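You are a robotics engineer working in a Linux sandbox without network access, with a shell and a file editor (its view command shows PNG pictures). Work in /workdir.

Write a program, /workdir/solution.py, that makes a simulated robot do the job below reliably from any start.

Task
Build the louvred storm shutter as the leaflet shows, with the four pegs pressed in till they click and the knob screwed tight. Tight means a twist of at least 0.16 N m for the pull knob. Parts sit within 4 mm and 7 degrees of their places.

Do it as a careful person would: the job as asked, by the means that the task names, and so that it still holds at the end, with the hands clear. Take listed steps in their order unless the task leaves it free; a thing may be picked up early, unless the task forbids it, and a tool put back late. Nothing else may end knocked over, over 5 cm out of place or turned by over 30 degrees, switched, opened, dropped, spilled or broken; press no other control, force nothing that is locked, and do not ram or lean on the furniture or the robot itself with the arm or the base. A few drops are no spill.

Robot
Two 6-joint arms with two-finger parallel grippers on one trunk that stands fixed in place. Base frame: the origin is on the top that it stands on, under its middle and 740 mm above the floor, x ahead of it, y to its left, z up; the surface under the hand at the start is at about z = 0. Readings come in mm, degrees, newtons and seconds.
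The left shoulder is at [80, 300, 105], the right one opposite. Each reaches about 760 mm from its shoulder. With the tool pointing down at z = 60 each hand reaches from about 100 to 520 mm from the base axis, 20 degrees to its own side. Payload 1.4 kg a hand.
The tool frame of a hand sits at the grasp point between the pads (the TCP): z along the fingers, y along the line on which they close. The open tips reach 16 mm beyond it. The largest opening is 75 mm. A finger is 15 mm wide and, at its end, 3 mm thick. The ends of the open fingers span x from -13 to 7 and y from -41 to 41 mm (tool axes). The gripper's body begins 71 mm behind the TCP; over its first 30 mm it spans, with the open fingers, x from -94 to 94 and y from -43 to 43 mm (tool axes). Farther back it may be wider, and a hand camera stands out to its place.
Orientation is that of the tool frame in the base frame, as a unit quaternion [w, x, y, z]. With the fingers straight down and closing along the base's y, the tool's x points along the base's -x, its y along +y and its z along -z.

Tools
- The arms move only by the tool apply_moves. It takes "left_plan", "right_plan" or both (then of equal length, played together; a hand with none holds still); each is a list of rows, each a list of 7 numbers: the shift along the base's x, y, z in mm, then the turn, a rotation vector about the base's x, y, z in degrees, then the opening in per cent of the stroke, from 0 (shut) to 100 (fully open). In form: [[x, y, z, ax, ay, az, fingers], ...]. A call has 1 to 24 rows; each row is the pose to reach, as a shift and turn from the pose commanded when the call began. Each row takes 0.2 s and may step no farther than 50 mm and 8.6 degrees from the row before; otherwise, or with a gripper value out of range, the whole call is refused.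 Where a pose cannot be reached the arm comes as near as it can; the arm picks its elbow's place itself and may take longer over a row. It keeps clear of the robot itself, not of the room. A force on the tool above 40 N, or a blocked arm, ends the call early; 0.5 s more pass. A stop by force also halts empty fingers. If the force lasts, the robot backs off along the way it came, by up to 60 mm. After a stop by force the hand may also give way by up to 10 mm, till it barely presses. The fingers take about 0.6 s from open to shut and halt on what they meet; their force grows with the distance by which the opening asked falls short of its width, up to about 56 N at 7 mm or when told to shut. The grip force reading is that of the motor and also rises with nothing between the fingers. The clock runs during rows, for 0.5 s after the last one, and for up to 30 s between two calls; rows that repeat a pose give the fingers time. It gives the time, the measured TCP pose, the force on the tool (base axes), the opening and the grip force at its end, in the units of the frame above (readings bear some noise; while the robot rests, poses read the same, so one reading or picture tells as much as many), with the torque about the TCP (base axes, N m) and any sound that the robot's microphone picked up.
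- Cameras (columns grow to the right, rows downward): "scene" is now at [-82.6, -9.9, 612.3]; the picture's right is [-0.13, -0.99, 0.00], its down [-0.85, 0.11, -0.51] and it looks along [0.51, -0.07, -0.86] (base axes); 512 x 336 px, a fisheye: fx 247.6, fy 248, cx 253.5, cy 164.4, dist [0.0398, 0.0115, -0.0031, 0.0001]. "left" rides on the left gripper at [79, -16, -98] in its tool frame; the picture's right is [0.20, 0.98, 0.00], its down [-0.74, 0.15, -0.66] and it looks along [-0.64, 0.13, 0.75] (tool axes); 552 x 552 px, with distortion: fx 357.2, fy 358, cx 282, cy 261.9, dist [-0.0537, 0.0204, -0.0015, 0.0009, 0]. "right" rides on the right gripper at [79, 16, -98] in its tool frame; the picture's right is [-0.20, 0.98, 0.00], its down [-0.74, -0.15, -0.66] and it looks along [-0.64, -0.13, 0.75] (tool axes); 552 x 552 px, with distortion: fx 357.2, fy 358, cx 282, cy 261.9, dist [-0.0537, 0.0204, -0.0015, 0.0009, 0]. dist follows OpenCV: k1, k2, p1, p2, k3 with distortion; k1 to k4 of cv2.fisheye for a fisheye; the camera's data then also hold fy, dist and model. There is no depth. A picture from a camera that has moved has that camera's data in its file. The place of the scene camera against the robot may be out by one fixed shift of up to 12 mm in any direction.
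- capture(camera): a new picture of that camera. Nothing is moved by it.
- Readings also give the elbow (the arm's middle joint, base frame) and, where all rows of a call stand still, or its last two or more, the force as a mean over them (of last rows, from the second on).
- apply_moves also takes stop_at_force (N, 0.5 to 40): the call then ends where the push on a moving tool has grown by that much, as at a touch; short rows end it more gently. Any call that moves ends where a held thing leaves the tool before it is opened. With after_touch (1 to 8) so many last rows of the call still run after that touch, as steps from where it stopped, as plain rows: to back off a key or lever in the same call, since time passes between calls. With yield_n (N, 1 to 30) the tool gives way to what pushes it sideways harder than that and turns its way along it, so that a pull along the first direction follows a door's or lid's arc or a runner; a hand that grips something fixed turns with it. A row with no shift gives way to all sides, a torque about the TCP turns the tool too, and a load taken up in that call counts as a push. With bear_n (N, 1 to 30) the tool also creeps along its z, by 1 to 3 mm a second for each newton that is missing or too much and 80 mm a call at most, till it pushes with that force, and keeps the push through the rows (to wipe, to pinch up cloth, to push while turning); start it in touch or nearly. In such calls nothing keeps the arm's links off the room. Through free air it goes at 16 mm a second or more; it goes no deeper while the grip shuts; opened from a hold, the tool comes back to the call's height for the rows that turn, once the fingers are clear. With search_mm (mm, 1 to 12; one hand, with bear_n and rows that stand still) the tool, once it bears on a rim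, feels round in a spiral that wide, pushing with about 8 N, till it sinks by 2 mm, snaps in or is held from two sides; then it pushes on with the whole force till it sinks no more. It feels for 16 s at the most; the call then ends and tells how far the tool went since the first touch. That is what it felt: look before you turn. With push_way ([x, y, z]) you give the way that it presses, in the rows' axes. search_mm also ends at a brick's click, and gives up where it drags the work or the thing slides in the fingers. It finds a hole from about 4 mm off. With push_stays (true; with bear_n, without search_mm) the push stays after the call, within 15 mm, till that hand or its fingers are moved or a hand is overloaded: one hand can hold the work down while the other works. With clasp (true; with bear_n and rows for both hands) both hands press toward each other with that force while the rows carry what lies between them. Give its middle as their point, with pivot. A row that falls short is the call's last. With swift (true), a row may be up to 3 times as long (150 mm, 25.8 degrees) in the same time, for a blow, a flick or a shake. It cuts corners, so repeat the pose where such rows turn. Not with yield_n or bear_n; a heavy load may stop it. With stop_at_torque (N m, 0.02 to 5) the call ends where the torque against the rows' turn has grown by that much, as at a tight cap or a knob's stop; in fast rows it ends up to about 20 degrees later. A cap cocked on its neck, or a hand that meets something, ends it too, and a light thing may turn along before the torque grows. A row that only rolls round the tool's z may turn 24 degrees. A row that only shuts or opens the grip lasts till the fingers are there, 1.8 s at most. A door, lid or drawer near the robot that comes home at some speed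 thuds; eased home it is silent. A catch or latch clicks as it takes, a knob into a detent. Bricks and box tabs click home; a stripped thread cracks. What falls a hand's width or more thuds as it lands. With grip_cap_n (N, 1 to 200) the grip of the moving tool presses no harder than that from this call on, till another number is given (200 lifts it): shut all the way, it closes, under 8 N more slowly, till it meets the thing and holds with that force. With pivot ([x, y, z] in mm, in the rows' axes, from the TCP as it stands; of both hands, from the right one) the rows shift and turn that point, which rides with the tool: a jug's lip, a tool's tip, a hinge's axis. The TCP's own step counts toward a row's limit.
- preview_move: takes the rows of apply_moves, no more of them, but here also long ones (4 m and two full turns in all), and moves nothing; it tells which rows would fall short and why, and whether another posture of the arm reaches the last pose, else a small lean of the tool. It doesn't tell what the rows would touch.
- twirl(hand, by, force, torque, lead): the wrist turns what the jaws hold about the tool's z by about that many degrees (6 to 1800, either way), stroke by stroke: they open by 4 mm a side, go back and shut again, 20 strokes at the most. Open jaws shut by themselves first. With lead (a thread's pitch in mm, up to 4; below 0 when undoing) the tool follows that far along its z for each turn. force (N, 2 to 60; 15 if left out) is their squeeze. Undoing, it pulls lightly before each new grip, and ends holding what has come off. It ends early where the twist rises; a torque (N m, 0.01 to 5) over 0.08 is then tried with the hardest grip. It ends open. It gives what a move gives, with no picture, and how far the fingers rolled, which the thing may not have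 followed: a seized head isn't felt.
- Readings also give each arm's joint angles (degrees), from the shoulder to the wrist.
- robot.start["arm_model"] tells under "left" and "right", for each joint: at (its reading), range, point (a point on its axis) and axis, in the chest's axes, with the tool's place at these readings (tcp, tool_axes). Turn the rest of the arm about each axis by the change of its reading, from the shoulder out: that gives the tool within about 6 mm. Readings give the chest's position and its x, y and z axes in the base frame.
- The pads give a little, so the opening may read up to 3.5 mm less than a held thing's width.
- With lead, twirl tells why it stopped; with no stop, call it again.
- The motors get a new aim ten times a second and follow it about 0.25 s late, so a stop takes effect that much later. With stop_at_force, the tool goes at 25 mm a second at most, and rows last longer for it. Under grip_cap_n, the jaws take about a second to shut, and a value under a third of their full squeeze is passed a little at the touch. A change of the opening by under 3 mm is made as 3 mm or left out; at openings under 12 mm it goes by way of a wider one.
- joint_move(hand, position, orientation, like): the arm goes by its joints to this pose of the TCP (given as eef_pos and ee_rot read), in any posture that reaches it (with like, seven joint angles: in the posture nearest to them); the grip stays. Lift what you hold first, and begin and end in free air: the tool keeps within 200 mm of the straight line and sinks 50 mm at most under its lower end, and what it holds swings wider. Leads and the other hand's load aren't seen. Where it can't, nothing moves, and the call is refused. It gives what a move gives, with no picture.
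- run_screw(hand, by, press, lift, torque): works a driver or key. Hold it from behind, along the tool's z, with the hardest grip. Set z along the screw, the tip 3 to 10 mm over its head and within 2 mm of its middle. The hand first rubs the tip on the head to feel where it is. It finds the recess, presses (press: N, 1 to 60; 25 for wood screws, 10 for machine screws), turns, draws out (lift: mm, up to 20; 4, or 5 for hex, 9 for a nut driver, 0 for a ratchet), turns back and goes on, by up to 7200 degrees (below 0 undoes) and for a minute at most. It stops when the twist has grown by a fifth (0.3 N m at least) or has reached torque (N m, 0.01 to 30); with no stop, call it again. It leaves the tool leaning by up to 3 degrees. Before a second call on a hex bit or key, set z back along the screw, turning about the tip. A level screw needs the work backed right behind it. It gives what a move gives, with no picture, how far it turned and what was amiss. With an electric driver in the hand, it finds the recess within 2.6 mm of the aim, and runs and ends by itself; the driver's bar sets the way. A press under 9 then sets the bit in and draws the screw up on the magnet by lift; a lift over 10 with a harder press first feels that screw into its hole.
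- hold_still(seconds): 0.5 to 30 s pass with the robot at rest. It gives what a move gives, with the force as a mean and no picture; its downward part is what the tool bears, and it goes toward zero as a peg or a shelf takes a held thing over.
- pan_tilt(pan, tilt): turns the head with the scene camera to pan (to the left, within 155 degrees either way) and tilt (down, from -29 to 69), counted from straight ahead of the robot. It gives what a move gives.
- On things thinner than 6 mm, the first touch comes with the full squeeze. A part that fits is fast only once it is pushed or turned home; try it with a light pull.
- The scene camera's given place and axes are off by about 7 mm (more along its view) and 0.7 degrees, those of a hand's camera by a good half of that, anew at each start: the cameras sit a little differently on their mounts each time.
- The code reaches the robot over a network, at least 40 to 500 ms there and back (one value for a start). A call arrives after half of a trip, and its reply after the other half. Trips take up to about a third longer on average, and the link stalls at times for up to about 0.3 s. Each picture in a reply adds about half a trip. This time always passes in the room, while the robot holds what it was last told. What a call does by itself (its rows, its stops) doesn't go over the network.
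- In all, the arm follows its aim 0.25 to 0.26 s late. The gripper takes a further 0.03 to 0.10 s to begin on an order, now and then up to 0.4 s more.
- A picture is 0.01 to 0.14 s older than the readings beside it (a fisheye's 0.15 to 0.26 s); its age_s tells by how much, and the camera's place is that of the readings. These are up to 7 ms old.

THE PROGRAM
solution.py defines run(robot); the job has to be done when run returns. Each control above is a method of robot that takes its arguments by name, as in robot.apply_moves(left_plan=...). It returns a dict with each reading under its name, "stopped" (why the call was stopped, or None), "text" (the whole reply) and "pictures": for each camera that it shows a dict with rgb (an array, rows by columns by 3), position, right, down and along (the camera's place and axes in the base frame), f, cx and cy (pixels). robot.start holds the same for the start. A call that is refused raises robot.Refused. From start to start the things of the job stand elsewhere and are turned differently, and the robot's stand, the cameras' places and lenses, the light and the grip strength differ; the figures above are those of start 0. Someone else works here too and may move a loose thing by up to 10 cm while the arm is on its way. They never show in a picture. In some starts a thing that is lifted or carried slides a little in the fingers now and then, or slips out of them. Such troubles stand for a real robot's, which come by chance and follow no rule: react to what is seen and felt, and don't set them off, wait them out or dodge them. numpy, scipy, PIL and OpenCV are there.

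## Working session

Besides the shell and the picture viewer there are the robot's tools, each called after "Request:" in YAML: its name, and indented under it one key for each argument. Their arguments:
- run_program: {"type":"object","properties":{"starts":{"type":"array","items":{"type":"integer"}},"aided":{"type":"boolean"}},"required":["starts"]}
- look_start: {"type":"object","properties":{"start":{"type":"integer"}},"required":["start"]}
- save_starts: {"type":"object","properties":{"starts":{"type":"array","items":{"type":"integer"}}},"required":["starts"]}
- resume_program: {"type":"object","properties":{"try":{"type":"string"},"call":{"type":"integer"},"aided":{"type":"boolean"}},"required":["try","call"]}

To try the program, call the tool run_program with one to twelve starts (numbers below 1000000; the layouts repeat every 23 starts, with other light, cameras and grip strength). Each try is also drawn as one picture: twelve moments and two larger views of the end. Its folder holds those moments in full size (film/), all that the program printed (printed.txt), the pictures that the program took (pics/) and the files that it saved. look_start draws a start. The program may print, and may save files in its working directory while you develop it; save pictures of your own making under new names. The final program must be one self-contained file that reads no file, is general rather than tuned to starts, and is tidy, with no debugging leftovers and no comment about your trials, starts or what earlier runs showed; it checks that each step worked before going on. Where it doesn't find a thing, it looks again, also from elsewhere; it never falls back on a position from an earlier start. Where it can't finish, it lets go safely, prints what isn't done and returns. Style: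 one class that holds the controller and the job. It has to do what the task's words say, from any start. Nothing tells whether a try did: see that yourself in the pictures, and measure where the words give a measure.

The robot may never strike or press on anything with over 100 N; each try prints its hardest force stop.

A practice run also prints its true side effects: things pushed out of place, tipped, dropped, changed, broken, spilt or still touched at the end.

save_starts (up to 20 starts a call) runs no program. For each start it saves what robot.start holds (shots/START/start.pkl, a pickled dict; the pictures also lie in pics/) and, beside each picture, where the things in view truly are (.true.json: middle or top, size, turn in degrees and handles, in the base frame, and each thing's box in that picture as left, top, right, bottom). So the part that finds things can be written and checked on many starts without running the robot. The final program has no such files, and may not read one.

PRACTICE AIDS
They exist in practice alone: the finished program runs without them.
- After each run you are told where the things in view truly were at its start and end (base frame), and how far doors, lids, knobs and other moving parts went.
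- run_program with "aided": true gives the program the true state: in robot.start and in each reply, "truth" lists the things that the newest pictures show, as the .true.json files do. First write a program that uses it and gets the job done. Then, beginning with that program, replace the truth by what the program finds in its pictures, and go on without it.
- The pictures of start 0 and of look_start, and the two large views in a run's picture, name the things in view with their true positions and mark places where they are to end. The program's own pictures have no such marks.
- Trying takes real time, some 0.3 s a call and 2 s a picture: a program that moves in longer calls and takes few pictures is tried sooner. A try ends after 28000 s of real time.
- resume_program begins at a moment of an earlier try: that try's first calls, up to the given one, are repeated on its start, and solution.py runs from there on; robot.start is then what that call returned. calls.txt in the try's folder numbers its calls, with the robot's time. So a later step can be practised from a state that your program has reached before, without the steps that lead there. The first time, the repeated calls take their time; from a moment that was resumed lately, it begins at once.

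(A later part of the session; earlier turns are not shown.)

```bash
cd /workdir/dev; cat p5_motion.py
```

```text
# ---------------------------------------------------------------- the controller and the job

class Setback(Exception):
    """A step did not work out; the job takes stock and has another go."""


class Place:
    """Where a part is taken or let go, with its equivalent poses there."""

    def __init__(self, kind, pose):
        if kind.round and abs(pose[2, 2]) < 0.9:
            lying = min(kind.rests, key=lambda rest: abs(rest[2, 2]))
            pose = pose_of(pose[:3, 3], Z, unit(pose[:3, 2] * [1, 1, 0]) * lying[2, 0] + lying[2, 2] * Z)
        elif kind.round:
            pose = pose_of(pose[:3, 3], X, pose[2, 2] * Z)
        self.kind, self.pose, self.poses = kind, pose, pose @ kind.turns

    def away(self, T):
        """The shift by which a tool at T lifts the part away: out of a slot or hole, or else backwards too."""
        if self.kind is SLAT:
            return 60 * steepest(T)
        return 40 * Z if self.pose[2, 3] > COMB_TOP else 30 * (Z - T[:3, 2])


class Seat(Place):
    """Where a part belongs (home), over the seats beneath it; it is let go so many millimetres short of that."""

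    def __init__(self, name, kind, home, up, short, lift, beneath=()):
        super().__init__(kind, shift(up * short) @ home)
        self.name, self.home, self.up, self.lift, self.beneath = name, home, up, lift, beneath
        self.part, self.done = None, False

    def away(self, T):
        return self.up * self.lift

    def misfit(self, part):
        """The step from home to where the part is, in the axes of the part."""
        pose = max(inverse(self.home) @ part.pose @ self.kind.turns, key=np.trace)
        return gap(np.eye(4), pose) * [1, 1, 1, 1, 1, not self.kind.round]

    def offset(self):
        """At a peg's seat: by how much the strip's hole lies beside the frame's."""
        holes = apply(self.beneath[0].part.pose, np.outer([-136.2, 136.2], X))
        return min((holes - self.home[:3, 3]) * [1, 1, 0], key=length)

    def holds(self, part):
        threaded = self.kind is not PEG or length(self.offset()) < 8
        return threaded and (np.abs(self.misfit(part)) < SEATED[self.kind][1]).all()


class ShutterBuilder:
    """Finds the parts, moves the arms and builds the shutter."""

    def __init__(self, robot):
        self.robot, self.random = robot, np.random.default_rng(0)
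        self.arms = [Arm(hand) for hand in HANDS]
        self.things, self.seats, self.guard = [Thing(TRUNK, np.eye(4))], [], Room(None, [Thing(GUARDED, np.eye(4))])
        self.frame, self.bench = None, np.ones(MAP.shape[:2], bool)
        self.balances, self.grippers, self.slots, self.lost = {}, {}, [], set()
        self.outlooks = itertools.cycle([(0, 0), (-20, -55), (15, 0), (0, -55), (-20, 0)])
        self.mirages, self.haunts, self.searched = [], [], []
        self.scene_error, self.clicked, self.attempt, self.fussy = 0.0, False, 1, True
        self.take_readings(robot.start)

    # ------------------------------------------------------------ moving

    def take_readings(self, reply):
        for arm in self.arms:
            arm.read(np.delete(reply[arm.hand + "_joint angles"], 2), reply[arm.hand + "_width"])
        self.clicked |= "snap" in reply["text"] or "click" in reply["text"]
        return reply

    def other(self, arm):
        return self.arms[arm is self.arms[0]]

    def reset_aim(self, arm):
        """Makes the arm's command known exactly, by sending it to where it is."""
        arm.aim = forward(arm.hand, arm.q + arm.lag(arm.q, np.zeros(6)))
        x, y, z, w = Rotation.from_matrix(arm.aim[:3, :3]).as_quat().tolist()
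        try:
            self.take_readings(self.robot.joint_move(hand=arm.hand, position=arm.aim[:3, 3].tolist(),
                                                     orientation=[w, x, y, z], like=np.insert(arm.q, 2, 0).tolist()))
            arm.aim_known = True
        except self.robot.Refused:
            pass

    def play(self, arm, aims, **options):
        """Commands these joint angles, one set a row, and gives the last reply."""
        poses = [forward(arm.hand, q) for q in aims]
        while poses:
            steps = [gap(arm.aim, T) for T in poses[:24]]
            steps = list(itertools.takewhile(lambda step: length(step[3:]) < 110, steps))
            rows = [[*step.tolist(), arm.opening / 0.75] for step in steps]
            try:
                reply = self.take_readings(self.robot.apply_moves(**{arm.hand + "_plan": rows}, **options))
            except self.robot.Refused as refusal:
                self.reset_aim(arm)
                raise Setback(f"a move of the {arm.hand} arm was refused: {refusal}") from None
            arm.aim, poses = poses[len(rows) - 1], poses[len(rows):]
            if reply["stopped"] or "out of reach" in reply["text"]:
                for each in self.arms if reply["stopped"] else [arm]:
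                    each.aim, each.aim_known = forward(each.hand, each.q), False
                arm.barred.append(arm.q)
                raise Setback(f"the {arm.hand} arm was stopped: {reply['stopped'] or 'out of reach'}")
        return reply

    def sweep(self, arm, aims, pace=1.0, **options):
        """Eases the command along these joint angles; at pace 1 the rows are as long as they may be."""
        aims = [joints_for(arm.hand, arm.aim), *aims]
        fine = np.vstack([aims[0]] + [np.linspace(a, b, int(np.abs(b - a).max() / 2) + 2)[1:]
                                      for a, b in zip(aims, aims[1:])])
        poses = [forward(arm.hand, q) for q in fine]
        sizes = [max(length(step[:3]) / 44, length(step[3:]) / 7) for step in map(gap, poses, poses[1:])]
        progress = np.cumsum([0, *np.maximum(sizes, np.abs(np.diff(fine, axis=0)).max(1) / 9) + 1e-6])
        t = np.linspace(0, 1, math.ceil(1.5 * progress[-1] / pace) + 1)[1:]
        at = progress[-1] * np.append(t * t * (3 - 2 * t), 1)
        return self.play(arm, np.column_stack([np.interp(at, progress, column) for column in fine.T]), **options)

    def follow(self, arm, path, pace=1.0, free=True):
        """Takes the joints through the path, each commanded ahead by its friction; a slow move takes that up first."""
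        aims, last = [], arm.q
        lead = joints_for(arm.hand, arm.aim) - arm.q
        for q in path:
            moving = np.abs(q - last) > 0.07
            arm.way = np.where(moving, np.sign(q - last), arm.way)
            lead = np.where(moving, arm.lag(q, arm.way), lead)
            if pace < 0.35 and not aims:
                aims.append(last + lead)
            last = np.where(moving, q, last)
            aims.append(last + lead)
        reply = self.sweep(arm, aims, pace)
        if free and arm.aim_known:
            arm.learn_lag(path[-1], moving)
        return reply

    def glide(self, arm, goal, pace=0.3, free=True):
        """Takes the tool along a straight line."""
        start = arm.pose()
        step = gap(start, goal)
        count = math.ceil(max(length(step[:3]) / 4, length(step[3:]) / 1.5, 1))
        path = [arm.joints(nudged(start, step * (n + 1) / count)) for n in range(count)]
        if min(map(joint_room, path)) < min(1.0, joint_room(arm.q) - 1):
            raise Setback(f"the {arm.hand} arm cannot reach")
        return self.follow(arm, path, pace, free)

    def rise(self, arm, step):
        """Shifts the tool by the step, or by as much of it as the joints allow."""
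        goals = [shift(step * share) @ arm.pose() for share in (1.0, 0.8, 0.6, 0.4)]
        self.glide(arm, next((T for T in goals if joint_room(arm.joints(T)) > 1), goals[-1]), 0.4, free=False)

    def settle(self, arm, goal, tolerance=0.8):
        """Brings the tool to within so many millimetres of the goal, or as near as the joints' friction lets it."""
        for count in range(10):
            step = gap(arm.pose(), goal)
            if max(length(step[:3]), 3 * length(step[3:])) < tolerance + 0.04 * count ** 2:
                return
            self.glide(arm, goal, 0.5)

    def grip(self, arm, opening, **options):
        """Sets the fingers' opening (mm), with the joints' commands slack so that the arm stays put."""
        arm.opening = opening
        self.play(arm, [arm.q + arm.lag(arm.q, np.zeros(6))] * 4, **options)

    # ------------------------------------------------------------ finding ways

    def room(self, arm, without=(), margin=None):
        """What the arm has to mind; the other arm counts only if a margin round it is given."""
        other, without = self.other(arm), [*without, *(each.load for each in self.arms)]
        balls = None if margin is None else other.balls(other.q, other.width, other.cargo())
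        return Room(arm, [thing for thing in self.things if thing not in without], balls, margin)

    def balks(self, arm, path, opening, alone=False):
        """For each leg of a path: whether the robot would hold the arm back there, to keep clear of itself."""
        count, plans = 24 // len(path), {}
        for each, legs in [(arm, path), (self.other(arm), [ASIDE] * len(path))][:1 + alone]:
            rows = [[0.0] * 7]
            for a, b in zip([each.q, *legs], legs):
                for q in np.linspace(a, b, count + 1)[1:]:
                    step = gap(each.aim, forward(each.hand, q + each.lag(q, np.sign(b - a))))
                    rotvec = min(step[3:], step[3:] - 360 * unit(step[3:] + 1e-9), key=lambda v: length(v - rows[-1][3:6]))
                    rows.append([*step[:3].tolist(), *rotvec.tolist(), opening / 0.75])
            plans[each.hand + "_plan"] = rows[1:]
        try:
            text = self.robot.preview_move(**plans)["text"]
        except self.robot.Refused:
            text = ""
        short = re.search(arm.hand + r" hand would fall short: row ([\d, ]+)[^)]*would meet", text)
        return np.isin(range(len(path)), [(int(row) - 1) // count for row in short[1].split(",")] if short else [])

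    def balks_at(self, arm, postures, opening):
        """The same for the steps between these postures, wherever the arm is now and with the other one aside."""
        above = np.array([postures[0][0], -20, 90, 70, 90, postures[0][5]])
        return self.balks(arm, [above, *postures], opening, alone=True)[2:]

    def route(self, arm, goal, room, berth=30):
        """Joint angles that lead to the goal, so many millimetres clear of everything on the way; or None."""
        width, load, ends = arm.opening if not arm.load else arm.width, arm.cargo(), (arm.q, goal)
        tight = [(forward(arm.hand, q)[:3, 3], room.clearance(q, width, load)) for q in ends]
        weights = np.array([1.0, 1.0, 0.8, 0.45, 0.4, 0.3])

        def clear(a, b):
            for q in np.linspace(a, b, int(np.abs((b - a) * weights).sum() / 2.5) + 2)[1:]:
                place = forward(arm.hand, q)[:3, 3]
                if joint_room(q) < min(4, joint_room(a), joint_room(b)) - 0.5:
                    return False
                eased = [(length(place - end), end[2], clearance) for end, clearance in tight]
                if place[2] < min(110, *(z + 0.3 * far - 6 for far, z, _ in eased)):
                    return False
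                if room.clearance(q, width, load) < min(berth, *(free + 0.15 * far - 4 for far, _, free in eased)):
                    return False
            return True

        nodes = [*ends] + [q - np.array(lift) for q in ends
                           for lift in ([0, 7, 0, 0, 0, 0], [0, 18, 0, -8, 0, 0], [0, 35, -8, -20, 0, 0])]
        nodes += [np.array([q[0], *fold, 90, roll]) for q in ends for fold in FOLDS for roll in (arm.q[5], goal[5])]
        nodes += arm.trail[-6:]
        for _ in range(900 // berth):
            nodes.append(arm.q + (goal - arm.q) * self.random.uniform(size=6)
                         + self.random.normal([0, -20, 0, 0, 0, 0], [15, 15, 20, 20, 20, 20]))
        nodes = np.array(nodes[:2] + [q for q in nodes[2:] if joint_room(q) > 4])
        costs = cdist(nodes * weights, nodes * weights) + 3
        for _ in range(6):
            path = cheapest_path(costs, lambda a, b: costs[a, b] if clear(nodes[a], nodes[b]) else math.inf, 300)
            if path is None:
                break
            barred = np.flatnonzero(self.balks(arm, nodes[path[1:]], width))
            if not len(barred):
                return nodes[path[1:]]
            costs[path[barred[0]], path[barred[0] + 1]] = math.inf
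        return None

    def travel(self, arm, goal, together=False):
        """Takes the arm to these joint angles; the other arm makes way unless the two work together."""
        if joint_room(goal) < 1:
            raise Setback(f"the {arm.hand} arm cannot reach")
        if not together:
            self.make_way(arm, np.linspace(arm.q, goal, 5))
        for margin, berth in ((12, 30), (12, 15)) if together else ((45, 30), (20, 30), (20, 15)):
            path = self.route(arm, goal, self.room(arm, margin=margin), berth)
            if path is not None:
                break
            if not together:
                self.make_way(arm, np.linspace(arm.q, goal, 5), math.inf)
        else:
            raise Setback(f"the {arm.hand} arm finds no free way")
        arm.trail += [arm.q, *path[:-1]]
        self.follow(arm, path)
        if not arm.aim_known or np.abs(arm.q - goal).max() > 2:
            self.reset_aim(arm)
            self.follow(arm, [goal], 0.5)

    def make_way(self, arm, postures, near=130.0):
        """Folds the other arm out of the way if it is near this one in any of these postures."""
        other, mine = self.other(arm), np.vstack([arm.balls(q, arm.width, arm.cargo()) for q in postures])

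        def crowding(q):
            balls = other.balls(q, other.width, other.cargo())
            return np.exp(-(cdist(balls[:, :3], mine[:, :3]) - balls[:, 3:] - mine[:, 3]).min(1) / 30).sum()

        if between(mine, other.balls(other.q, other.width, other.cargo())) < near:
            goals = [np.array([azimuth, *FOLDS[0], 90, 0.0]) for azimuth in (0, -35, -70, 35)]
            for goal in sorted(goals, key=lambda q: crowding(q) + abs(q[0]) / 1000):
                path = self.route(other, goal, self.room(other, margin=30)) if crowding(goal) < 0.8 * crowding(other.q) else None
                if path is not None:
                    self.follow(other, path)
                    return

    def ease(self, arm, tools):
        """For an array of tool poses: how awkward they are by the joints' limits and the bench alone; inf if barred."""
        q = arm.joints(tools, rough=True)
        body = tool_balls(arm.hand, 30, np.eye(4))
        body = body[body[:, 2] < -50]
        height = (tools[..., 2, :3] @ body[:, :3].T + tools[..., 2, 3:] - body[:, 3]).min(-1)
        slack = np.where((height > 0) & (tools[..., 2, 2] < 0), joint_room(q), 0)
        return np.where(slack > 4, 15 / np.maximum(slack, 1) + (q[..., 5] / 150) ** 2, np.inf)

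    def effort(self, arm, room, T, aways, width):
        """How awkward it is to work at the tool pose T and to leave by these shifts; inf where it cannot be done."""
        tools = np.array([shift(away) @ T for away in (np.zeros(3), *aways)])
        awkward = self.ease(arm, tools).max()
        if awkward == math.inf:
            return math.inf
        postures = arm.joints(tools, rough=True)
        clearance = min(room.clearance(q, width) for q in postures)
        balls = np.vstack([tool_balls(arm.hand, width, forward(arm.hand, q)) for q in postures])
        guarded = (self.guard.distances(balls[:, :3]) - balls[:, 3]).min()
        if clearance < -2:
            return math.inf
        if guarded < 20 or postures[:, 2].max() > 130:
            inward = shift(12 * unit((arm_base(arm.hand) - T[:3, 3]) * [1, 1, 0])) @ tools[1::-1]
            balks = self.balks_at(arm, [postures[-1], *postures, *arm.joints(inward, rough=True)], width)
            if balks[:-2].any():
                return math.inf
            awkward += 4 * balks[-2:].any()
        awkward += 2 / (1 + clearance) if clearance > 0 else 2 - 3 * clearance
        return awkward + max(12 - guarded, 0) / 4 + sum(6 * math.exp(-length(postures[0] - q) / 20) for q in arm.barred)
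```

```bash
cd /workdir/dev; cat p6_seeing.py
```

```text
    # ------------------------------------------------------------ measuring with the hands' cameras

    def gripper(self, arm):
        key = arm.hand, round(arm.width)
        if key not in self.grippers:
            self.grippers[key] = Shape("dark", gripper_solids(*key), 2.0)
        return self.grippers[key]

    def photograph(self, arm):
        data = self.robot.capture(camera=arm.hand)["pictures"][arm.hand]
        picture = Picture(data, arm.pose() @ arm.mount, self.balances.get(arm.hand))
        self.balances[arm.hand] = picture.balance
        return picture

    def find_mount(self, arm, picture):
        """Places the camera on its gripper by the fingers' outline, the camera's place being the better known."""
        mount = picture.pose = nominal_mount(arm.hand)
        lever = carried(-mount[:3, 3])
        doubt = lever @ spread(mount, 4, 0.3) @ lever.T
        starts = np.vstack([np.zeros(3), 6 * np.eye(3), -6 * np.eye(3)])
        fits = [picture.fit(self.gripper(arm), np.eye(4), doubt, reach=30, start=shift(s)) for s in starts]
        best = max(fits, key=lambda fit: fit.count)
        best = picture.fit(self.gripper(arm), np.eye(4), doubt, reach=6, start=best.pose)
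        arm.mount = inverse(best.pose) @ mount
        picture.pose = arm.pose() @ arm.mount
        return best.count > 80

    def screens(self, picture, thing):
        """The shapes and poses of whatever may hide a part of the thing."""
        eye, near = picture.pose[:3, 3], []
        sight = unit(thing.pose[:3, 3] - eye)
        for each in self.things:
            to = each.pose[:3, 3] - eye
            if (each is not thing and each.shape not in (TRUNK, WALL, HOLDER, REST) and (each.sure or each.shape is not BLOCK)
                    and length(cross(to, sight)) < each.shape.radius + thing.shape.radius):
                near.append((each.shape, each.pose))
        return near + [(self.gripper(arm), arm.pose()) for arm in self.arms]

    def best_fit(self, picture, thing, doubt, tries=16, start=None):
        """Fits the thing from its pose or a start and, while that is poor, from others that the doubt allows."""
        others, scale = self.screens(picture, thing), [1, 1, 1] + [thing.shape.radius / 80] * 3
        mm = math.sqrt(np.linalg.eigvalsh(doubt * np.outer(scale, scale))[-1])
        pixels = mm * picture.K[0, 0] / length(thing.pose[:3, 3] - picture.pose[:3, 3])
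        reach = min(max(2.5 * pixels, 7.0), 30.0)
        fit = picture.fit(thing.shape, thing.pose, doubt, others, reach if start is None else 6, start)
        for _ in range(min(int(pixels / 1.5), tries)):
            if fit.share > 0.8 and fit.count > thing.shape.enough:
                break
            start = nudged(thing.pose, self.random.multivariate_normal(np.zeros(6), doubt))
            fit = max(fit, picture.fit(thing.shape, thing.pose, doubt, others, reach, start), key=Fit.worth)
        return fit

    def slid_fit(self, picture, thing, fit, doubt, span, least):
        """Slides a long part up to span along itself, for a fit whose ends and share reach the least values."""
        others, best = self.screens(picture, thing), fit
        for mm in sorted(range(-span, span + 1, 3) if fit.amiss > 4 else (-18, -9, 9, 18), key=abs):
            slid = picture.fit(thing.shape, thing.pose, doubt, others, 5.9, fit.pose @ shift(X * mm))
            by_ends = slid.ends > max(fit.ends + 0.2, least[0]) and slid.share > least[1]
            by_all = slid.share > max(fit.share + 0.12, 0.88) and slid.ends > max(fit.ends + 0.1, 0.3)
            if (by_ends or by_all and slid.amiss < 2) and slid.worth() > best.worth():
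                best = slid
            if best.ends > 0.8:
                break
        return best

    def measure(self, arm, picture, thing, doubt, share=0.55, start=None):
        """Fits the thing in a hand's picture, and divides the correction between it and the arm's errors.

        doubt is the covariance of the thing's own pose. Gives the fit, or None if the thing is not there.
        """
        slopes = arm.slopes(thing.pose[:3, 3]) * (thing is not arm.load)
        total, holders = slopes @ arm.doubt @ slopes.T + doubt, [each for each in self.arms if each.load is thing]
        fit = self.best_fit(picture, thing, total, start=start)
        if thing.shape in (SLAT, STRIP) and thing not in self.seated() and fit.ends < 0.6 and fit.share > 0.3:
            along = np.append(fit.pose[:3, 0], np.zeros(3))
            slack, span = np.outer(along, along) * 25 ** 2, 15 if holders and thing is not arm.load else 57
            slid = self.slid_fit(picture, thing, fit, total + slack, span, (0.65, 0.8) if holders else (0.4, 0))
            if slid is not fit:
                fit, doubt, total = slid, doubt + slack, total + slack
        if fit.share < share or fit.count < thing.shape.enough / (2 if thing is arm.load else 1):
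            return None
        seen = inverse(picture.pose) @ fit.pose
        for _ in range(2):
            pull = np.linalg.solve(total, gap(thing.pose, picture.pose @ seen))
            if thing is not self.frame:
                thing.pose, thing.sure, thing.real = nudged(thing.pose, doubt @ pull), True, True
            for holder in holders:
                holder.hold = inverse(holder.pose()) @ thing.pose
            arm.correct(-arm.doubt @ slopes.T @ pull)
            picture.pose = arm.pose() @ arm.mount
        gain = fit.evidence @ np.linalg.inv(np.eye(6) + total @ fit.evidence)
        arm.doubt -= arm.doubt @ slopes.T @ gain @ slopes @ arm.doubt
        arm.doubt = (arm.doubt + arm.doubt.T) / 2
        return fit

    def see_frame(self, arm, picture, share=0.55):
        return self.measure(arm, picture, self.frame, spread(self.frame.pose, 0.15, 0.04), share)

    def see_load(self, arm, picture):
        """Measures how the load sits in the fingers, between whose pads it can slide and turn."""
        for loose, share in ((1, 0.72), (4, 0.75), (1, 0.55), (4, 0.6)):
            if share == 0.55 and not arm.load.shape.round:
                self.find_swivel(arm, picture)
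            doubt = arm.play_in_grip(arm.load.pose, 2 * loose, [0.6 * loose ** 2, 2 * loose])
            if self.measure(arm, picture, arm.load, doubt, share):
                return True
        return False

    def find_swivel(self, arm, picture):
        """Takes note if a long load has plainly swung round between the pads."""
        part, pads = arm.load, arm.pose() @ shift(PAD)
        others = self.screens(picture, part)
        fit = max((picture.fit(part.shape, pose, arm.play_in_grip(pose, 6, [2, 5]), others, 20)
                   for pose in pads @ fan(Y, range(-60, 61, 4)) @ inverse(pads) @ part.pose), key=Fit.worth)
        if fit.share > 0.85 and fit.ends > 0.7 and fit.count > 50:
            part.pose, arm.hold = fit.pose, inverse(arm.pose()) @ fit.pose

    def viewpoint(self, arm, points, distance, avoid=()):
        """Joint angles from which the hand's camera has a free view of the points, or None."""
        point = points.mean(0)
        camera = combined([shift(-Z * distance * far) for far in (0.7, 1.0, 1.3, 1.7)], fan(X, (-20, 0, 20)),
                          turn(Y * 20) @ shift(-arm.mount[:3, 3]))
        tools = combined(shift(point), fan(Z, range(0, 360, 30)), fan(Y, (-5, -20, -35, -50, -65)), DOWN,
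                         fan(Z, range(0, 360, 45)), camera)
        postures, cameras = arm.joints(tools, rough=True), tools @ arm.mount
        sights, local = point - cameras[:, :3, 3], (points - cameras[:, None, :3, 3]) @ cameras[:, :3, :3]
        far, outside = np.linalg.norm(sights, axis=1), np.abs(local[..., :2] / local[..., 2:] + [0, 0.35]) - [0.65, 0.3]
        costs = (4 * np.abs(far / distance - 1) + 4 * sights[:, 2] / far + np.linalg.norm(postures - arm.q, axis=1) / 100
                 + 10 * np.maximum(outside, 0).max((1, 2)) + 4 * np.abs(local[..., 0] / local[..., 2]).min(1))
        for used in avoid:
            costs += 3 * np.exp(-np.linalg.norm(postures - used, axis=1) / 50)
        usable, room = np.flatnonzero(joint_room(postures) > 8), self.room(arm)
        big = [thing for thing in self.things if thing.shape in (LEAFLET, TRUNK, FRAME)]
        for n in usable[np.argsort(costs[usable])][:200]:
            if (all(thing.shape.hit(thing.pose, point - sights[n], sights[n:n + 1] / far[n])[0][0] > far[n] - 3
                    for thing in big) and room.clearance(postures[n], arm.width, arm.cargo()) > 35):
                return postures[n]
        return None

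    def calibrate(self, arm):
        """Learns the camera's mount and the arm's errors from several views of the frame."""
        used, good, mounted = [], 0, False
        for distance in (300, 230, 260, 200, 330, 280, 240):
            goal = self.viewpoint(arm, self.frame.pose[None, :3, 3] + RAIL_TOP * Z, distance, used)
            if goal is None:
                continue
            used.append(goal)
            self.travel(arm, goal)
            picture = self.photograph(arm)
            mounted = mounted or self.find_mount(arm, picture)
            good += mounted and self.see_frame(arm, picture, max(0.8 - 0.05 * self.attempt, 0.5)) is not None
            if good == 3:
                return
        raise Setback(f"the {arm.hand} camera does not make out the frame")

    # ------------------------------------------------------------ finding things

    def all_of(self, kind):
        return [thing for thing in self.things if thing.shape is kind]

    def seated(self):
        return [seat.part for seat in self.seats]

    def loose(self, kind):
        """The known parts of a kind that are neither in their seats nor in a hand."""
        taken = self.seated() + [arm.load for arm in self.arms]
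        return [part for part in self.all_of(kind) if part not in taken]

    def forget(self, part):
        self.things.remove(part)
        self.mirages.append(part)

    def lose(self, part):
        """Forgets a part that has to be found again before any other of its kind is used."""
        self.forget(part)
        self.lost.add(part.shape)

    def on_frame(self, points):
        return (np.abs(apply(inverse(self.frame.pose), points)[..., :2]) < [120, 175]).all(-1)

    def plan_view(self, picture, colour, level):
        """A map of how surely the cells at this height show the colour where no known thing accounts for it."""
        cells, eye = MAP + level * Z, picture.pose[:3, 3]
        pixels = picture.project(cells)
        shown = picture.shows(pixels, 1) & self.bench & (np.linalg.norm(cells - eye, axis=2) < 3 * (eye[2] - level))
        view = np.where(shown, picture.sample(picture.mask(colour), pixels), np.float32(0.15))
        marked = (view > 0.2) & (colour != "wood")
        balls = np.vstack([arm.balls(arm.q, arm.width)[0 if picture.fisheye else TOOL_BALLS:] for arm in self.arms])
        points, centres = cells[marked], balls[:, :3] - eye
        ahead = (points - eye) @ centres.T / np.linalg.norm(points - eye, axis=1)[:, None]
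        covered = ((ahead > 0) & ((centres ** 2).sum(1) - ahead ** 2 < (balls[:, 3] + 3) ** 2)).any(1)
        for thing in self.things:
            if thing.shape in (LEAFLET, TRUNK):
                covered |= picture.hidden(points, [(thing.shape, thing.pose)], 0, 12 if thing.shape is LEAFLET else 35)
            elif thing.shape.colour == colour:
                covered |= picture.hidden(points, [(thing.shape, thing.pose)], -200, 4)
        view[marked] *= ~covered
        return view

    def matches(self, view, kind, rest):
        """For each cell of the map: how well the kind's outline fits there at best, and at which heading."""
        scores, headings = np.zeros_like(view), np.zeros_like(view)
        x, y, wide, high = cv2.boundingRect(cv2.erode((view > 0.4).astype(np.uint8), np.ones((2, 2))))
        border = int(kind.radius / CELL / 2) + 10
        window = np.s_[max(y - border, 0):y + high + border, max(x - border, 0):x + wide + border]
        for yaw in np.arange(-90, 270 if kind is PEG else 90, max(2.5, 400 / kind.radius)) if wide else ():
            score = cv2.filter2D(view[window], -1, kind.footprint(turn(Z * yaw) @ rest, CELL))
            headings[window][score > scores[window]] = yaw
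            scores[window] = np.maximum(scores[window], score)
        return scores, headings

    def make_out(self, arm, picture, kind, place):
        """The part that a hand's picture shows at a place on the map, on the bench or on something; or None."""
        eye, spot, options = picture.pose[:3, 3], place[:3, 3], []
        rise, room = (eye - spot) / (eye[2] - spot[2]), Room(None, self.things)
        variants, perches = fan(Z, range(0, 360, 60 if kind is KNOB else 360)), [(0, 0), (14, 0), (RAIL_TOP, 0)]
        if not kind.round:
            variants = [shift(X * mm) for mm in (0, -10, 10, -22, 22)]
            perches += [(lift, side * math.degrees(lift / kind.radius)) for lift in (6, RAIL_TOP / 2) for side in (1, -1)]
        for variant, (lift, tilt), rest in itertools.product(variants, perches, kind.rests):
            pose = place @ variant @ turn(Y * tilt) @ rest
            pose[:3, 3] += rise * (rest[2, 3] + lift - spot[2]) - Z * rest[2, 3]
            thing = Thing(kind, pose)
            doubt = thing.doubt(4) if kind.round else thing.doubt(7) + spread(pose, 0, [10 * bool(tilt), 0, 0])
            doubt[:3, :3] += np.outer(rise, rise) * (8 if lift else 1) ** 2
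            fit = self.best_fit(picture, thing, doubt, 3)
            afloat = lift > 0 and room.distances(apply(fit.pose, kind.points)).min() > 6
            worth = fit.worth() * (1 + fit.ends) * (1 - 0.08 * (lift > 0) - (0.4 if kind.round else 0.1) * afloat)
            options.append((worth * (fit.count > 2.5 * kind.enough), len(options), thing, doubt, fit))
            if min(fit.share, fit.ends) > 0.88 and options[-1][0]:
                break
        worth, _, thing, doubt, fit = max(options)
        fit = worth and fit.share > 0.55 and self.measure(arm, picture, thing, doubt, start=fit.pose)
        if not fit:
            return None
        thing.ground()
        whole = picture.shows(picture.project(thing.bounds())).all()
        thing.shaky = not kind.round and not (whole and fit.share > 0.75 and fit.ends > 0.6)
        return thing

    def count_rack(self, arm, picture):
        """Adds the missing slats that a close picture shows standing in the rack."""
        def missing(slat):
            known = [np.abs(apply(inverse(slat.pose), each.pose[:3, 3])) for each in self.all_of(SLAT)]
            return len(known) < SLAT.count and not any((offset < [60, 15, 25]).all() for offset in known)

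        for slat in [Thing(SLAT, slot) for slot in self.slots]:
            if missing(slat) and self.measure(arm, picture, slat, slat.doubt(3), 0.6) and missing(slat):
                self.things.append(slat)

    def spot(self, picture, kind, arm=None):
        """Adds the missing things of a kind that a picture shows: roughly, or closely in one from the arm."""
        if kind is SLAT:
            self.count_rack(arm, picture)
        if len(self.all_of(kind)) == kind.count:
            return
        rest = kind.rests[0]
        corners = apply(rest, kind.corners)
        level = rest[2, 3] if kind in PARTS else corners[:, 2].max()
        scores, headings = self.matches(self.plan_view(picture, "bright" if kind is RACK else kind.colour, level), kind, rest)
        if kind is PEG and not arm:
            scores[self.on_frame(MAP)] *= 0.5
        for mirage in self.mirages:
            if mirage.shape is kind and not arm:
                scores[np.linalg.norm(MAP - mirage.pose[:3, 3], axis=2) < 30] *= 0.6
        for _ in range(kind.count + 3):
            cell = np.unravel_index(scores.argmax(), scores.shape)
            if scores[cell] < 0.27 or len(self.all_of(kind)) == kind.count:
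                return
            place = shift(MAP[cell]) @ turn(Z * headings[cell])
            thing = self.make_out(arm, picture, kind, shift(level * Z) @ place) if arm else Thing(kind, place @ rest)
            local, margin = apply(inverse(place), MAP)[..., :2], 8 if arm else 20
            if thing is None:
                scores[np.linalg.norm(local, axis=2) < 4 + kind.radius / 6] = 0
            else:
                thing.score = scores[cell]
                scores[((local > corners.min(0)[:2] - margin) & (local < corners.max(0)[:2] + margin)).all(2)] = 0
                self.things.append(thing)

    def spot_again(self, arm, picture, part):
        """Looks all over a close picture for a part that is not where it was thought to be; gives whether it is in it."""
        self.things.remove(part)
        known, part.sure = len(self.things), False
        self.spot(picture, part.shape, arm)
        found = self.things[known:]
        for each in found:
            each.shaky &= length(each.pose[:3, 3] - part.pose[:3, 3]) > 20
        self.things += [] if found else [part]
        return bool(found)

    def overview(self):
        """A picture of the whole bench from the scene camera, with the arms raised out of its way."""
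        pan, azimuth = next(self.outlooks)
        for arm in self.arms:
            if self.frame is None:
                self.follow(arm, [arm.q - [0, 20 * (arm.q[1] > 0), 0, 0, 0, 0], RAISED])
            else:
                self.travel(arm, np.append(azimuth, RAISED[1:]))
        self.robot.pan_tilt(pan=pan, tilt=56)
        self.robot.hold_still(seconds=0.5)
        data = self.robot.capture(camera="scene")["pictures"]["scene"]
        return Picture(data, pose_of(data["position"], data["right"], data["along"]))

    def find_room(self, picture):
        """Finds the bench's ends, with the wall at the right one, and the leaflet that stands at its back."""
        self.things, self.bench = self.things[:1], np.ones_like(self.bench)
        wood = self.plan_view(picture, "wood", 0)[(MAP[:, 0, 0] > 150) & (MAP[:, 0, 0] < 600)].mean(0)
        ends = MAP[0, np.convolve(wood > 0.5, np.ones(9), "same") > 4, 1]
        if len(ends) < 2:
            raise Setback("the bench is not to be seen")
        self.bench = (MAP[..., 1] > ends[0] + 10) & (MAP[..., 1] < ends[-1] - 10)
        self.bench &= Room(None, self.things).distances(MAP.reshape(-1, 3)).reshape(self.bench.shape) > 10
        self.things.append(Thing(WALL, shift(ends[0] * Y)))
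        white = (self.plan_view(picture, "white", 0) > 0.5) & (MAP[..., 0] > 380)
        white = cv2.morphologyEx(white.astype(np.uint8), cv2.MORPH_OPEN, np.ones((5, 5)))
        hulls = [cv2.convexHull(each) for each in cv2.findContours(white, cv2.RETR_EXTERNAL, cv2.CHAIN_APPROX_NONE)[0]]
        if hulls:
            columns, rows = cv2.approxPolyDP(max(hulls, key=cv2.contourArea), 5, True)[:, 0].T
            corners = MAP[rows, columns]
            a, b = max(zip(corners, np.roll(corners, -1, 0)), key=lambda edge: edge[1][1] - edge[0][1])
            if length(b - a) > 250:
                self.things.append(Thing(LEAFLET, pose_of((a + b) / 2, a - b, Z) @ turn(X * -30)))

    def find_frame(self, picture):
        """Places the frame on the bench, and gives by how much the camera has it too high."""
        self.spot(picture, FRAME)
        for frame in self.all_of(FRAME):
            rise = unit(picture.pose[:3, 3] - frame.pose[:3, 3])
            doubt = spread(frame.pose, 6, [0.5, 0.5, 3])
            doubt[:3, :3] += np.outer(rise, rise) * 15 ** 2
            fit = self.best_fit(picture, frame, doubt)
            if fit.share > 0.4:
                self.frame, frame.pose = frame, pose_of(fit.pose[:3, 3] * [1, 1, 0], fit.pose[:3, 0], Z)
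                self.things += [Thing(BATTENS, frame.pose), Thing(STUD, frame.pose)]
                return fit.pose[2, 3]
        raise Setback("the frame is not to be seen")

    def survey(self):
        """Finds the room, the frame and whatever else the scene camera shows."""
        picture = self.overview()
        if self.frame is None:
            self.find_room(picture)
            self.scene_error = self.find_frame(picture)
        picture.pose[2, 3] -= self.scene_error
        for kind in (STRIP, PEG, KNOB) + (() if self.slots else (RACK,)):
            self.spot(picture, kind)
        for kind in (BLOCK, REST):
            known = self.all_of(kind)
            self.things = [thing for thing in self.things if thing.shape is not kind]
            self.spot(picture, kind)
            if known and (known[0].sure or all(thing.score < known[0].score for thing in self.all_of(kind))):
                self.things = [thing for thing in self.things if thing.shape is not kind] + known

    def unpack(self, rack):
        """Takes note of the single slats in the rack and of their holder."""
        self.things.remove(rack)
        self.slots = [rack.pose @ slot for slot in RACK_SLOTS]
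        self.things += [Thing(HOLDER, rack.pose)] + [Thing(SLAT, slot) for slot in self.slots]

    def face(self, points, distance):
        """Points a free hand's camera at the points, from a fresh side; gives that arm, or None."""
        for arm in sorted(self.arms, key=lambda arm: length(points.mean(0) - arm_base(arm.hand))):
            goal = None if arm.load else self.viewpoint(arm, points, distance, arm.views[-2:])
            if goal is not None:
                arm.views.append(goal)
                self.travel(arm, goal)
                return arm
        return None

    def look_at(self, point, distance, target=None):
        """Looks at a point with a free hand's camera, and brings the things round it up to date."""
        arm = self.face(target.bounds() if target else point[None], distance)
        if arm is None:
            return
        picture = self.photograph(arm)
        self.see_frame(arm, picture)
        for thing in [thing for kind in (RACK, *PARTS, BLOCK, REST) for thing in self.loose(kind)]:
            middle = thing.pose[None, :3, 3]
            plain = (picture.shows(picture.project(middle), 60)[0] and length(middle - point) < 200
                     and not picture.hidden(middle + 5 * Z, self.screens(picture, thing), 12, 3)[0])
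            if thing is target or plain and (thing.shape.round or thing.shape in (BLOCK, REST)):
                vague = thing.shape in (STRIP, PEG, KNOB) and not thing.sure
                if not vague and self.measure(arm, picture, thing, thing.doubt(3 if thing.sure else 8)):
                    if thing.shape is RACK:
                        self.unpack(thing)
                elif thing.shape not in (BLOCK, REST):
                    self.forget(thing)
        for kind in PARTS if self.slots else PARTS[1:]:
            self.spot(picture, kind, arm)

    def seek(self, kind):
        """Looks for a missing part: where one was last, from above, then close up, starting where others lay."""
        known, points = len(self.loose(kind)), MAP[60:380:95, 50::100][self.bench[60:380:95, 50::100]] + 10 * Z
        last = [part.pose[:3, 3] * [1, 1, 0] + 10 * Z for part in self.mirages if part.shape is kind and part.real][-1:]
        haunts = last + [spot for shape, spot in self.haunts if shape is kind] or [self.frame.pose[:3, 3]]
        points = points[np.argsort(cdist(points, haunts).min(1) + [250 * self.searched.count(tuple(p)) for p in points])]
        for point in [*last, None, *(spot + RAIL_TOP * Z for spot in last), *points]:
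            if point is None:
                self.survey()
            else:
                self.searched.append(tuple(point))
                self.look_at(point, 280)
            if len(self.loose(kind)) > known:
                return
        raise Setback(f"a {kind.name} is nowhere to be seen")
```

```bash
cd /workdir/dev; cat p7_job.py
```

```text
    # ------------------------------------------------------------ planning how a part gets to its seat

    def tools_at(self, place, grasp):
        """The tool poses for a grasp at a place; a round part is only ever held with level jaws."""
        if not place.kind.round:
            return place.poses @ grasp.pose
        tools = combined(place.poses, fan(Z, [0] if grasp in place.kind.grasps else [0, -5, 5]), grasp.pose)
        return tools[np.abs(tools[:, 2, 1]) < 0.13]

    def best_tool(self, arm, room, place, grasp):
        """The easiest tool pose for a grasp at a place: (effort, pose)."""
        tools, best = self.tools_at(place, grasp), (math.inf, None)
        awkward = self.ease(arm, tools)
        for n in np.argsort(awkward):
            if awkward[n] >= best[0]:
                break
            T = tools[n]
            if isinstance(place, Seat):
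                effort = self.effort(arm, room, T, [place.away(T)], grasp.width + 6)
            else:
                effort = self.effort(arm, room, T, [place.away(T), -55 * T[:3, 2]], grasp.opening)
            best = min(best, (effort, T), key=lambda option: option[0])
        return best

    def tool_for(self, arm, part, place, grasp):
        T = self.best_tool(arm, self.room(arm, [part]), place, grasp)[1]
        if T is None:
            raise Setback(f"the {arm.hand} hand has no room at the {part.shape.name}")
        return T

    def free_places(self, part, count, drop=1):
        """Places picked at random where the part can be let go just over the bench, well apart from everything."""
        kind, places = part.shape, []
        room = Room(None, [thing for thing in self.things if thing is not part])
        outline = kind.points[::1 + len(kind.points) // 40]
        for _ in range(15 * count):
            row, column = self.random.integers([100, 0], [330, MAP.shape[1]])
            rest = kind.rests[self.random.integers(2) if kind is STRIP else 0]
            pose = shift(MAP[row, column] + drop * Z) @ turn(Z * self.random.uniform(0, 360)) @ rest
            reach = min(length(pose[:3, 3] - arm_base(hand)) for hand in HANDS)
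            if (250 < reach < 480 and length(pose[:3, 3]) > 200 and apply(pose, outline)[:, 0].max() < 620
                    and self.bench[row, np.clip(column + np.array([-90, 90]), 0, MAP.shape[1] - 1)].all()
                    and room.distances(apply(pose, outline)).min() > 35):
                places.append(Place(kind, pose))
                if len(places) == count:
                    break
        return places

    def meeting(self, kind, giver, given, taker, taken):
        """How one hand can offer its part to the other: (effort, the giver's tool pose, the taker's grasp)."""
        random, options = np.random.default_rng(1), []
        offers = random_turns(3000, random)
        offers[:, :3, 3] = random.uniform([200, -130, 140], [400, 130, 220], (3000, 3))
        slack = np.minimum(*(joint_room(giver.joints(offers @ shift(-back * Z), rough=True)) for back in (0, 50)))
        offers, slack = offers[slack > 10], slack[slack > 10]
        fingers = tool_balls(giver.hand, given.opening, given.pose)
        for pose in kind.turns @ taken.pose:
            if between(fingers, tool_balls(taker.hand, taken.opening + 6, pose)) > 22:
                tools = offers @ inverse(given.pose) @ pose
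                both = np.minimum.reduce([slack] + [joint_room(taker.joints(tools @ shift(-back * Z), rough=True))
                                                    for back in (0, 60)])
                options += [(20 / both[n], offers[n], tools[n], pose) for n in np.flatnonzero(both > 10)]
        rooms = [self.room(arm, self.loose(kind)) for arm in (giver, taker)]
        for effort, offer, tool, pose in sorted(options, key=lambda option: option[0])[:40]:
            giving, taking = giver.joints(offer, rough=True), taker.joints(tool, rough=True)
            if (rooms[0].clearance(giving, given.width, (kind, inverse(given.pose))) > 35
                    and rooms[1].clearance(taking, taken.opening) > 35
                    and between(giver.balls(giving, given.opening), taker.balls(taking, taken.opening + 6)) > 20):
                return effort, offer, Grasp(pose, taken.width, taken.cost, taken.final)
        return math.inf, None, None

    def plan(self, part, seat, relays, drop):
        """The cheapest chain of holds (arm, grasp) and places from where the part is to its seat: (cost, chain)."""
        kind = part.shape
        holder = next((arm for arm in self.arms if arm.load is part), None)
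        places = [Place(kind, part.pose), seat, *self.free_places(part, relays, drop)]
        holds = [(holder, Grasp(inverse(holder.hold), holder.grasp.width, 0, holder.grasp.final))] if holder else []
        holds += itertools.product(self.arms, kind.grasps)
        nodes, rooms = places + holds, {arm: self.room(arm, [part]) for arm in self.arms}
        poses, spots = np.array([place.poses for place in places]), np.array([place.pose[:3, 3] for place in places])
        detours = (cdist(spots, spots[:2]).sum(1) - length(spots[1] - spots[0])) / 500
        costs = np.full((len(nodes), len(nodes)), np.inf)
        for n, (arm, grasp) in enumerate(holds, len(places)):
            tools = poses @ grasp.pose
            usable = (tools[..., 2, 2] < 0) & ((np.abs(tools[..., 2, 1]) < 0.13) | (not kind.round))
            awkward = np.full(usable.shape, np.inf)
            awkward[usable] = self.ease(arm, tools[usable])
            costs[:len(places), n] = awkward.min(1) + grasp.cost
            costs[n, :len(places)] = awkward.min(1) + detours + 3
            costs[n, 1] = awkward[1].min() if grasp.final else np.inf
            for m, (taker, taken) in enumerate(holds, len(places)):
                if taker is not arm and not kind.round:
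                    costs[n, m] = 5 + taken.cost + 6 * (kind is STRIP and taken.final)
        if holder:
            costs[0], costs[:, len(places)] = np.inf, np.inf
            costs[0, len(places)] = 0.01

        def checked_cost(a, b):
            if min(a, b) >= len(places):
                return costs[a, b] + self.meeting(kind, *nodes[a], *nodes[b])[0]
            if a == 0 and holder:
                return costs[a, b]
            place, (arm, grasp) = nodes[min(a, b)], nodes[max(a, b)]
            effort = self.best_tool(arm, rooms[arm], place, grasp)[0]
            return effort + (grasp.cost if a < b else 0 if place is seat else detours[b] + 3)

        path = cheapest_path(costs, checked_cost, 500)
        if path is None:
            return math.inf, []
        return sum(costs[edge] for edge in zip(path, path[1:])), [nodes[n] for n in path]

    def best_plan(self, parts, seat):
        """The part that gets to the seat most easily, and its chain; places on the bench are tried if need be."""
        options = []
        for relays, drop in ((0, 1), (120, 1), (400, 1), (400, 8)):
            options += [(*self.plan(part, seat, relays, drop), part) for part in parts]
            cost, chain, part = min(options, key=lambda option: option[0])
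            if cost < (math.inf if relays else 12 if seat.kind is SLAT else 7):
                return part, chain
        for part in parts:
            part.sure = False
        if seat.kind.round and parts[0] in self.loose(seat.kind):
            self.nudge(parts[self.random.integers(len(parts))])
        if len(self.all_of(seat.kind)) < seat.kind.count:
            self.lost.add(seat.kind)
        raise Setback(f"no hand can bring a {seat.kind.name} to its seat")

    # ------------------------------------------------------------ taking, passing on and putting down

    def close_on(self, arm, part, grasp):
        """Shuts the fingers on the part, which comes to lie square between the pads."""
        self.grip(arm, 0)
        if not grasp.width - 4.5 < arm.width < grasp.width + 3:
            print('  closed to', arm.width)
            self.grip(arm, grasp.opening)
            part.sure = False
            raise Setback(f"the {arm.hand} hand missed the {part.shape.name}")
        hold = inverse(arm.pose()) @ part.pose
        hold = max(hold @ part.shape.turns, key=lambda T: np.trace(T[:3, :3] @ grasp.pose[:3, :3]))
        across = hold[:3, :3] @ grasp.pose[:3, 1].round()
        if arm.width < np.ptp(part.shape.corners @ grasp.pose[:3, 1].round()) + 0.8:
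            hold = shift(PAD) @ turn(np.degrees(cross(across, Y))) @ shift(-PAD) @ hold
        hold[1, 3] = inverse(grasp.pose)[1, 3]
        arm.load, arm.hold, arm.grasp = part, hold, grasp
        arm.carry()

    def let_go(self, arm, opening):
        arm.load = None
        self.grip(arm, opening)

    def reach_for(self, arm, part, T, together=False):
        """Brings the open fingers round the part; their pose T follows it as it is seen from ever nearer."""
        self.travel(arm, arm.joints(T @ shift(-60 * Z)), together)
        for mm, standoff, pace in ((3, 25, 0.6), (1, 0, 0.3)):
            before, picture = part.pose, self.photograph(arm)
            seen = self.measure(arm, picture, part, part.doubt(mm), 0.7 if together else 0.55)
            if seen and standoff and self.fussy and part.shape is STRIP and seen.ends < 0.35 and seen.amiss > 12:
                seen = None
            if together and not part.sure:
                raise Setback(f"neither hand's camera makes out the {part.shape.name}")
            if not (seen or together or part.shape.round and not standoff):
                if not self.spot_again(arm, picture, part):
                    arm.barred.append(arm.joints(T))
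                raise Setback(f"the {part.shape.name} is not where it was")
            step = gap(before, part.pose) * ([1, 1, 1, 0, 0, 1] if part.shape.round else 1)
            T = nudged(before, step) @ inverse(before) @ T
            self.glide(arm, T @ shift(-standoff * Z), pace)
        if length(gap(arm.pose(), T)[:3]) < 12:
            self.settle(arm, T, 1.0)
        if length(gap(arm.pose(), T)[:3]) > 5:
            arm.barred.append(arm.q)
            part.sure = False
            raise Setback(f"something is in the way of the {arm.hand} hand")

    def pick(self, arm, part, grasp):
        place = Place(part.shape, part.pose)
        part.pose, arm.opening = place.pose, grasp.opening
        self.haunts.append((part.shape, part.pose[:3, 3]))
        self.reach_for(arm, part, self.tool_for(arm, part, place, grasp))
        self.close_on(arm, part, grasp)
        self.rise(arm, place.away(arm.pose()))
        self.see_load(arm, self.photograph(arm))

    def put_down(self, arm, place):
        part, grasp = arm.load, Grasp(inverse(arm.hold), arm.grasp.width)
        T = self.tool_for(arm, part, place, grasp)
        goal = T @ arm.hold
        self.travel(arm, arm.joints(shift(0.7 * place.away(T)) @ T))
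        self.see_load(arm, self.photograph(arm))
        T = goal @ inverse(arm.hold)
        T[2, 3] -= min(apply(T, TIP_CORNERS)[:, 2].min(), 0) + 1
        self.glide(arm, T, 0.25, free=False)
        self.let_go(arm, grasp.opening)
        part.pose, part.sure = shift(-Z * part.lowest()) @ part.pose, False
        self.glide(arm, arm.pose() @ shift(-55 * Z), 0.5)
        self.measure(arm, self.photograph(arm), part, part.doubt(3), 0.7)
        part.ground()

    def set_aside(self, arm):
        """Lets go of the load just over a free spot of the bench, as near to lying as the hand can hold it."""
        part, room, poses = arm.load, self.room(arm), random_turns(6000, self.random)
        poses[:, :3, 3] = self.random.choice([place.pose[:3, 3] for place in self.free_places(part, 60)], len(poses))
        poses[:, 2, 3] = 4 - (poses[:, 2, :3] @ part.shape.corners.T).min(1)
        tools = poses @ inverse(arm.hold)
        for T in tools[np.argsort(poses[:, 2, 3] + self.ease(arm, tools))[:200]]:
            if (self.effort(arm, room, T, [60 * Z], arm.grasp.opening) < 5
                    and room.clearance(arm.joints(T), arm.width, arm.cargo()) > 2):
                self.travel(arm, arm.joints(shift(60 * Z) @ T))
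                self.glide(arm, T, free=False)
                self.let_go(arm, arm.grasp.opening)
                self.lose(part)
                self.rise(arm, 60 * Z)
                return
        raise Setback(f"the {arm.hand} hand finds no place for the {part.shape.name}")

    def nudge(self, part):
        """Pushes a small part that no hand can take a little way, with shut fingertips, to where there is more room."""
        spot, options = part.pose[:3, 3] * [1, 1, 0], []
        tips = combined(fan(Z, range(0, 360, 30)), fan(Y, (0, -15, -30, -45)), DOWN, fan(Z, range(0, 360, 45)), shift(-15 * Z))
        tips[:, 2, 3] = 2 - (tips[:, 2, :3] @ TIP_CORNERS.T).min(1)
        for arm, way in itertools.product(self.arms, fan(Z, range(0, 360, 30))[:, :3, 0]):
            behind = 12 + np.argmax(Room(None, [part]).distances(spot + 6 * Z - np.outer(range(12, 70), way)) > 11)
            space = self.room(arm, [part]).distances(spot + 10 * Z + np.outer([30, 60, 90], way)).min()
            tools = shift(spot - behind * way) @ tips
            gain = way @ unit(np.clip(spot, [330, -450, 0], [331, 450, 0]) - spot + 0.1)
            costs = self.ease(arm, tools) - 2 * np.abs(tools[:, :3, 1] @ way) + 150 / max(space, 1) - 4 * gain
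            options += [(costs[n], arm, tools[n], (behind + 45) * way) for n in np.argsort(costs)[:60]
                        if costs[n] < 20 and gain > -0.2]
        for _, arm, T, push in sorted(options, key=lambda option: option[0]):
            if (self.effort(arm, self.room(arm), T, [50 * Z], 0) < 15
                    and self.effort(arm, self.room(arm, [part]), shift(push) @ T, [50 * Z, -push / 2], 0) < 15):
                arm.opening = 30
                self.travel(arm, arm.joints(shift(50 * Z) @ T))
                self.measure(arm, self.photograph(arm), part, part.doubt(3))
                arm.opening, T = 0, shift(part.pose[:3, 3] * [1, 1, 0] - spot) @ T
                for goal in (shift(25 * Z) @ T, T, shift(push) @ T, shift(push + 50 * Z) @ T):
                    self.glide(arm, goal, 0.15, free=False)
                part.pose = shift(45 * unit(push)) @ part.pose
                self.lose(part)
                return

    def hand_over(self, giver, taken):
        taker, part = self.other(giver), giver.load
        given = Grasp(inverse(giver.hold), giver.grasp.width)
        _, offer, taken = self.meeting(part.shape, giver, given, taker, taken)
        if offer is None:
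            raise Setback("the hands cannot meet")
        self.travel(giver, giver.joints(offer))
        self.grip(giver, 0)
        part.sure = self.see_load(giver, self.photograph(giver)) or not self.fussy
        taker.opening = taken.opening + 6
        self.reach_for(taker, part, part.pose @ taken.pose, together=True)
        self.close_on(taker, part, taken)
        self.let_go(giver, given.opening + 2)
        self.glide(giver, giver.pose() @ shift(-50 * Z), 0.6)
        self.see_load(taker, self.photograph(taker))

    def candidates(self, kind):
        """Loose parts of a kind that a hand's camera has seen closely; it looks for one if there is none."""
        for look in range(kind.count + 7):
            if kind is SLAT and not self.slots:
                racks = self.all_of(RACK)
                self.look_at(racks[0].pose[:3, 3] + 40 * Z, 280, racks[0]) if racks else self.survey()
                continue
            parts = [part for part in self.loose(kind) if self.on_frame(part.pose[:3, 3])] or self.loose(kind)
            parts = sorted(parts, key=lambda part: (part.lowest() > 3, part.pose[1, 3]))[:1 if kind is SLAT else None]
            unsure = [part for part in parts if not part.sure or part.shaky and self.attempt % 5 and look < 4]
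            if not parts or kind in self.lost:
                self.lost.discard(kind)
                self.seek(kind)
            elif unsure:
                unsure[0].sure = unsure[0].shaky = False
                self.look_at(unsure[0].pose[:3, 3], 200 if kind.round else 290, unsure[0])
                if unsure[0] in self.things and not unsure[0].sure:
                    self.forget(unsure[0])
            else:
                return parts
        raise Setback(f"no {kind.name} is to be made out")

    def fetch(self, seat):
        """Gets a part for the seat into a hand that can put it there: (arm, the part's pose on letting go)."""
        for _ in range(8):
            holder = next((arm for arm in self.arms if arm.load), None)
            part, chain = self.best_plan([holder.load] if holder else self.candidates(seat.kind), seat)
            if not holder:
                self.pick(chain[1][0], part, chain[1][1])
            elif chain[2] is seat:
                return holder, self.tool_for(holder, part, seat, chain[1][1]) @ holder.hold
            elif isinstance(chain[2], Place):
                self.put_down(holder, chain[2])
            else:
                self.hand_over(holder, chain[2][1])
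        raise Setback(f"the {seat.kind.name} does not come to hand as it should")
```

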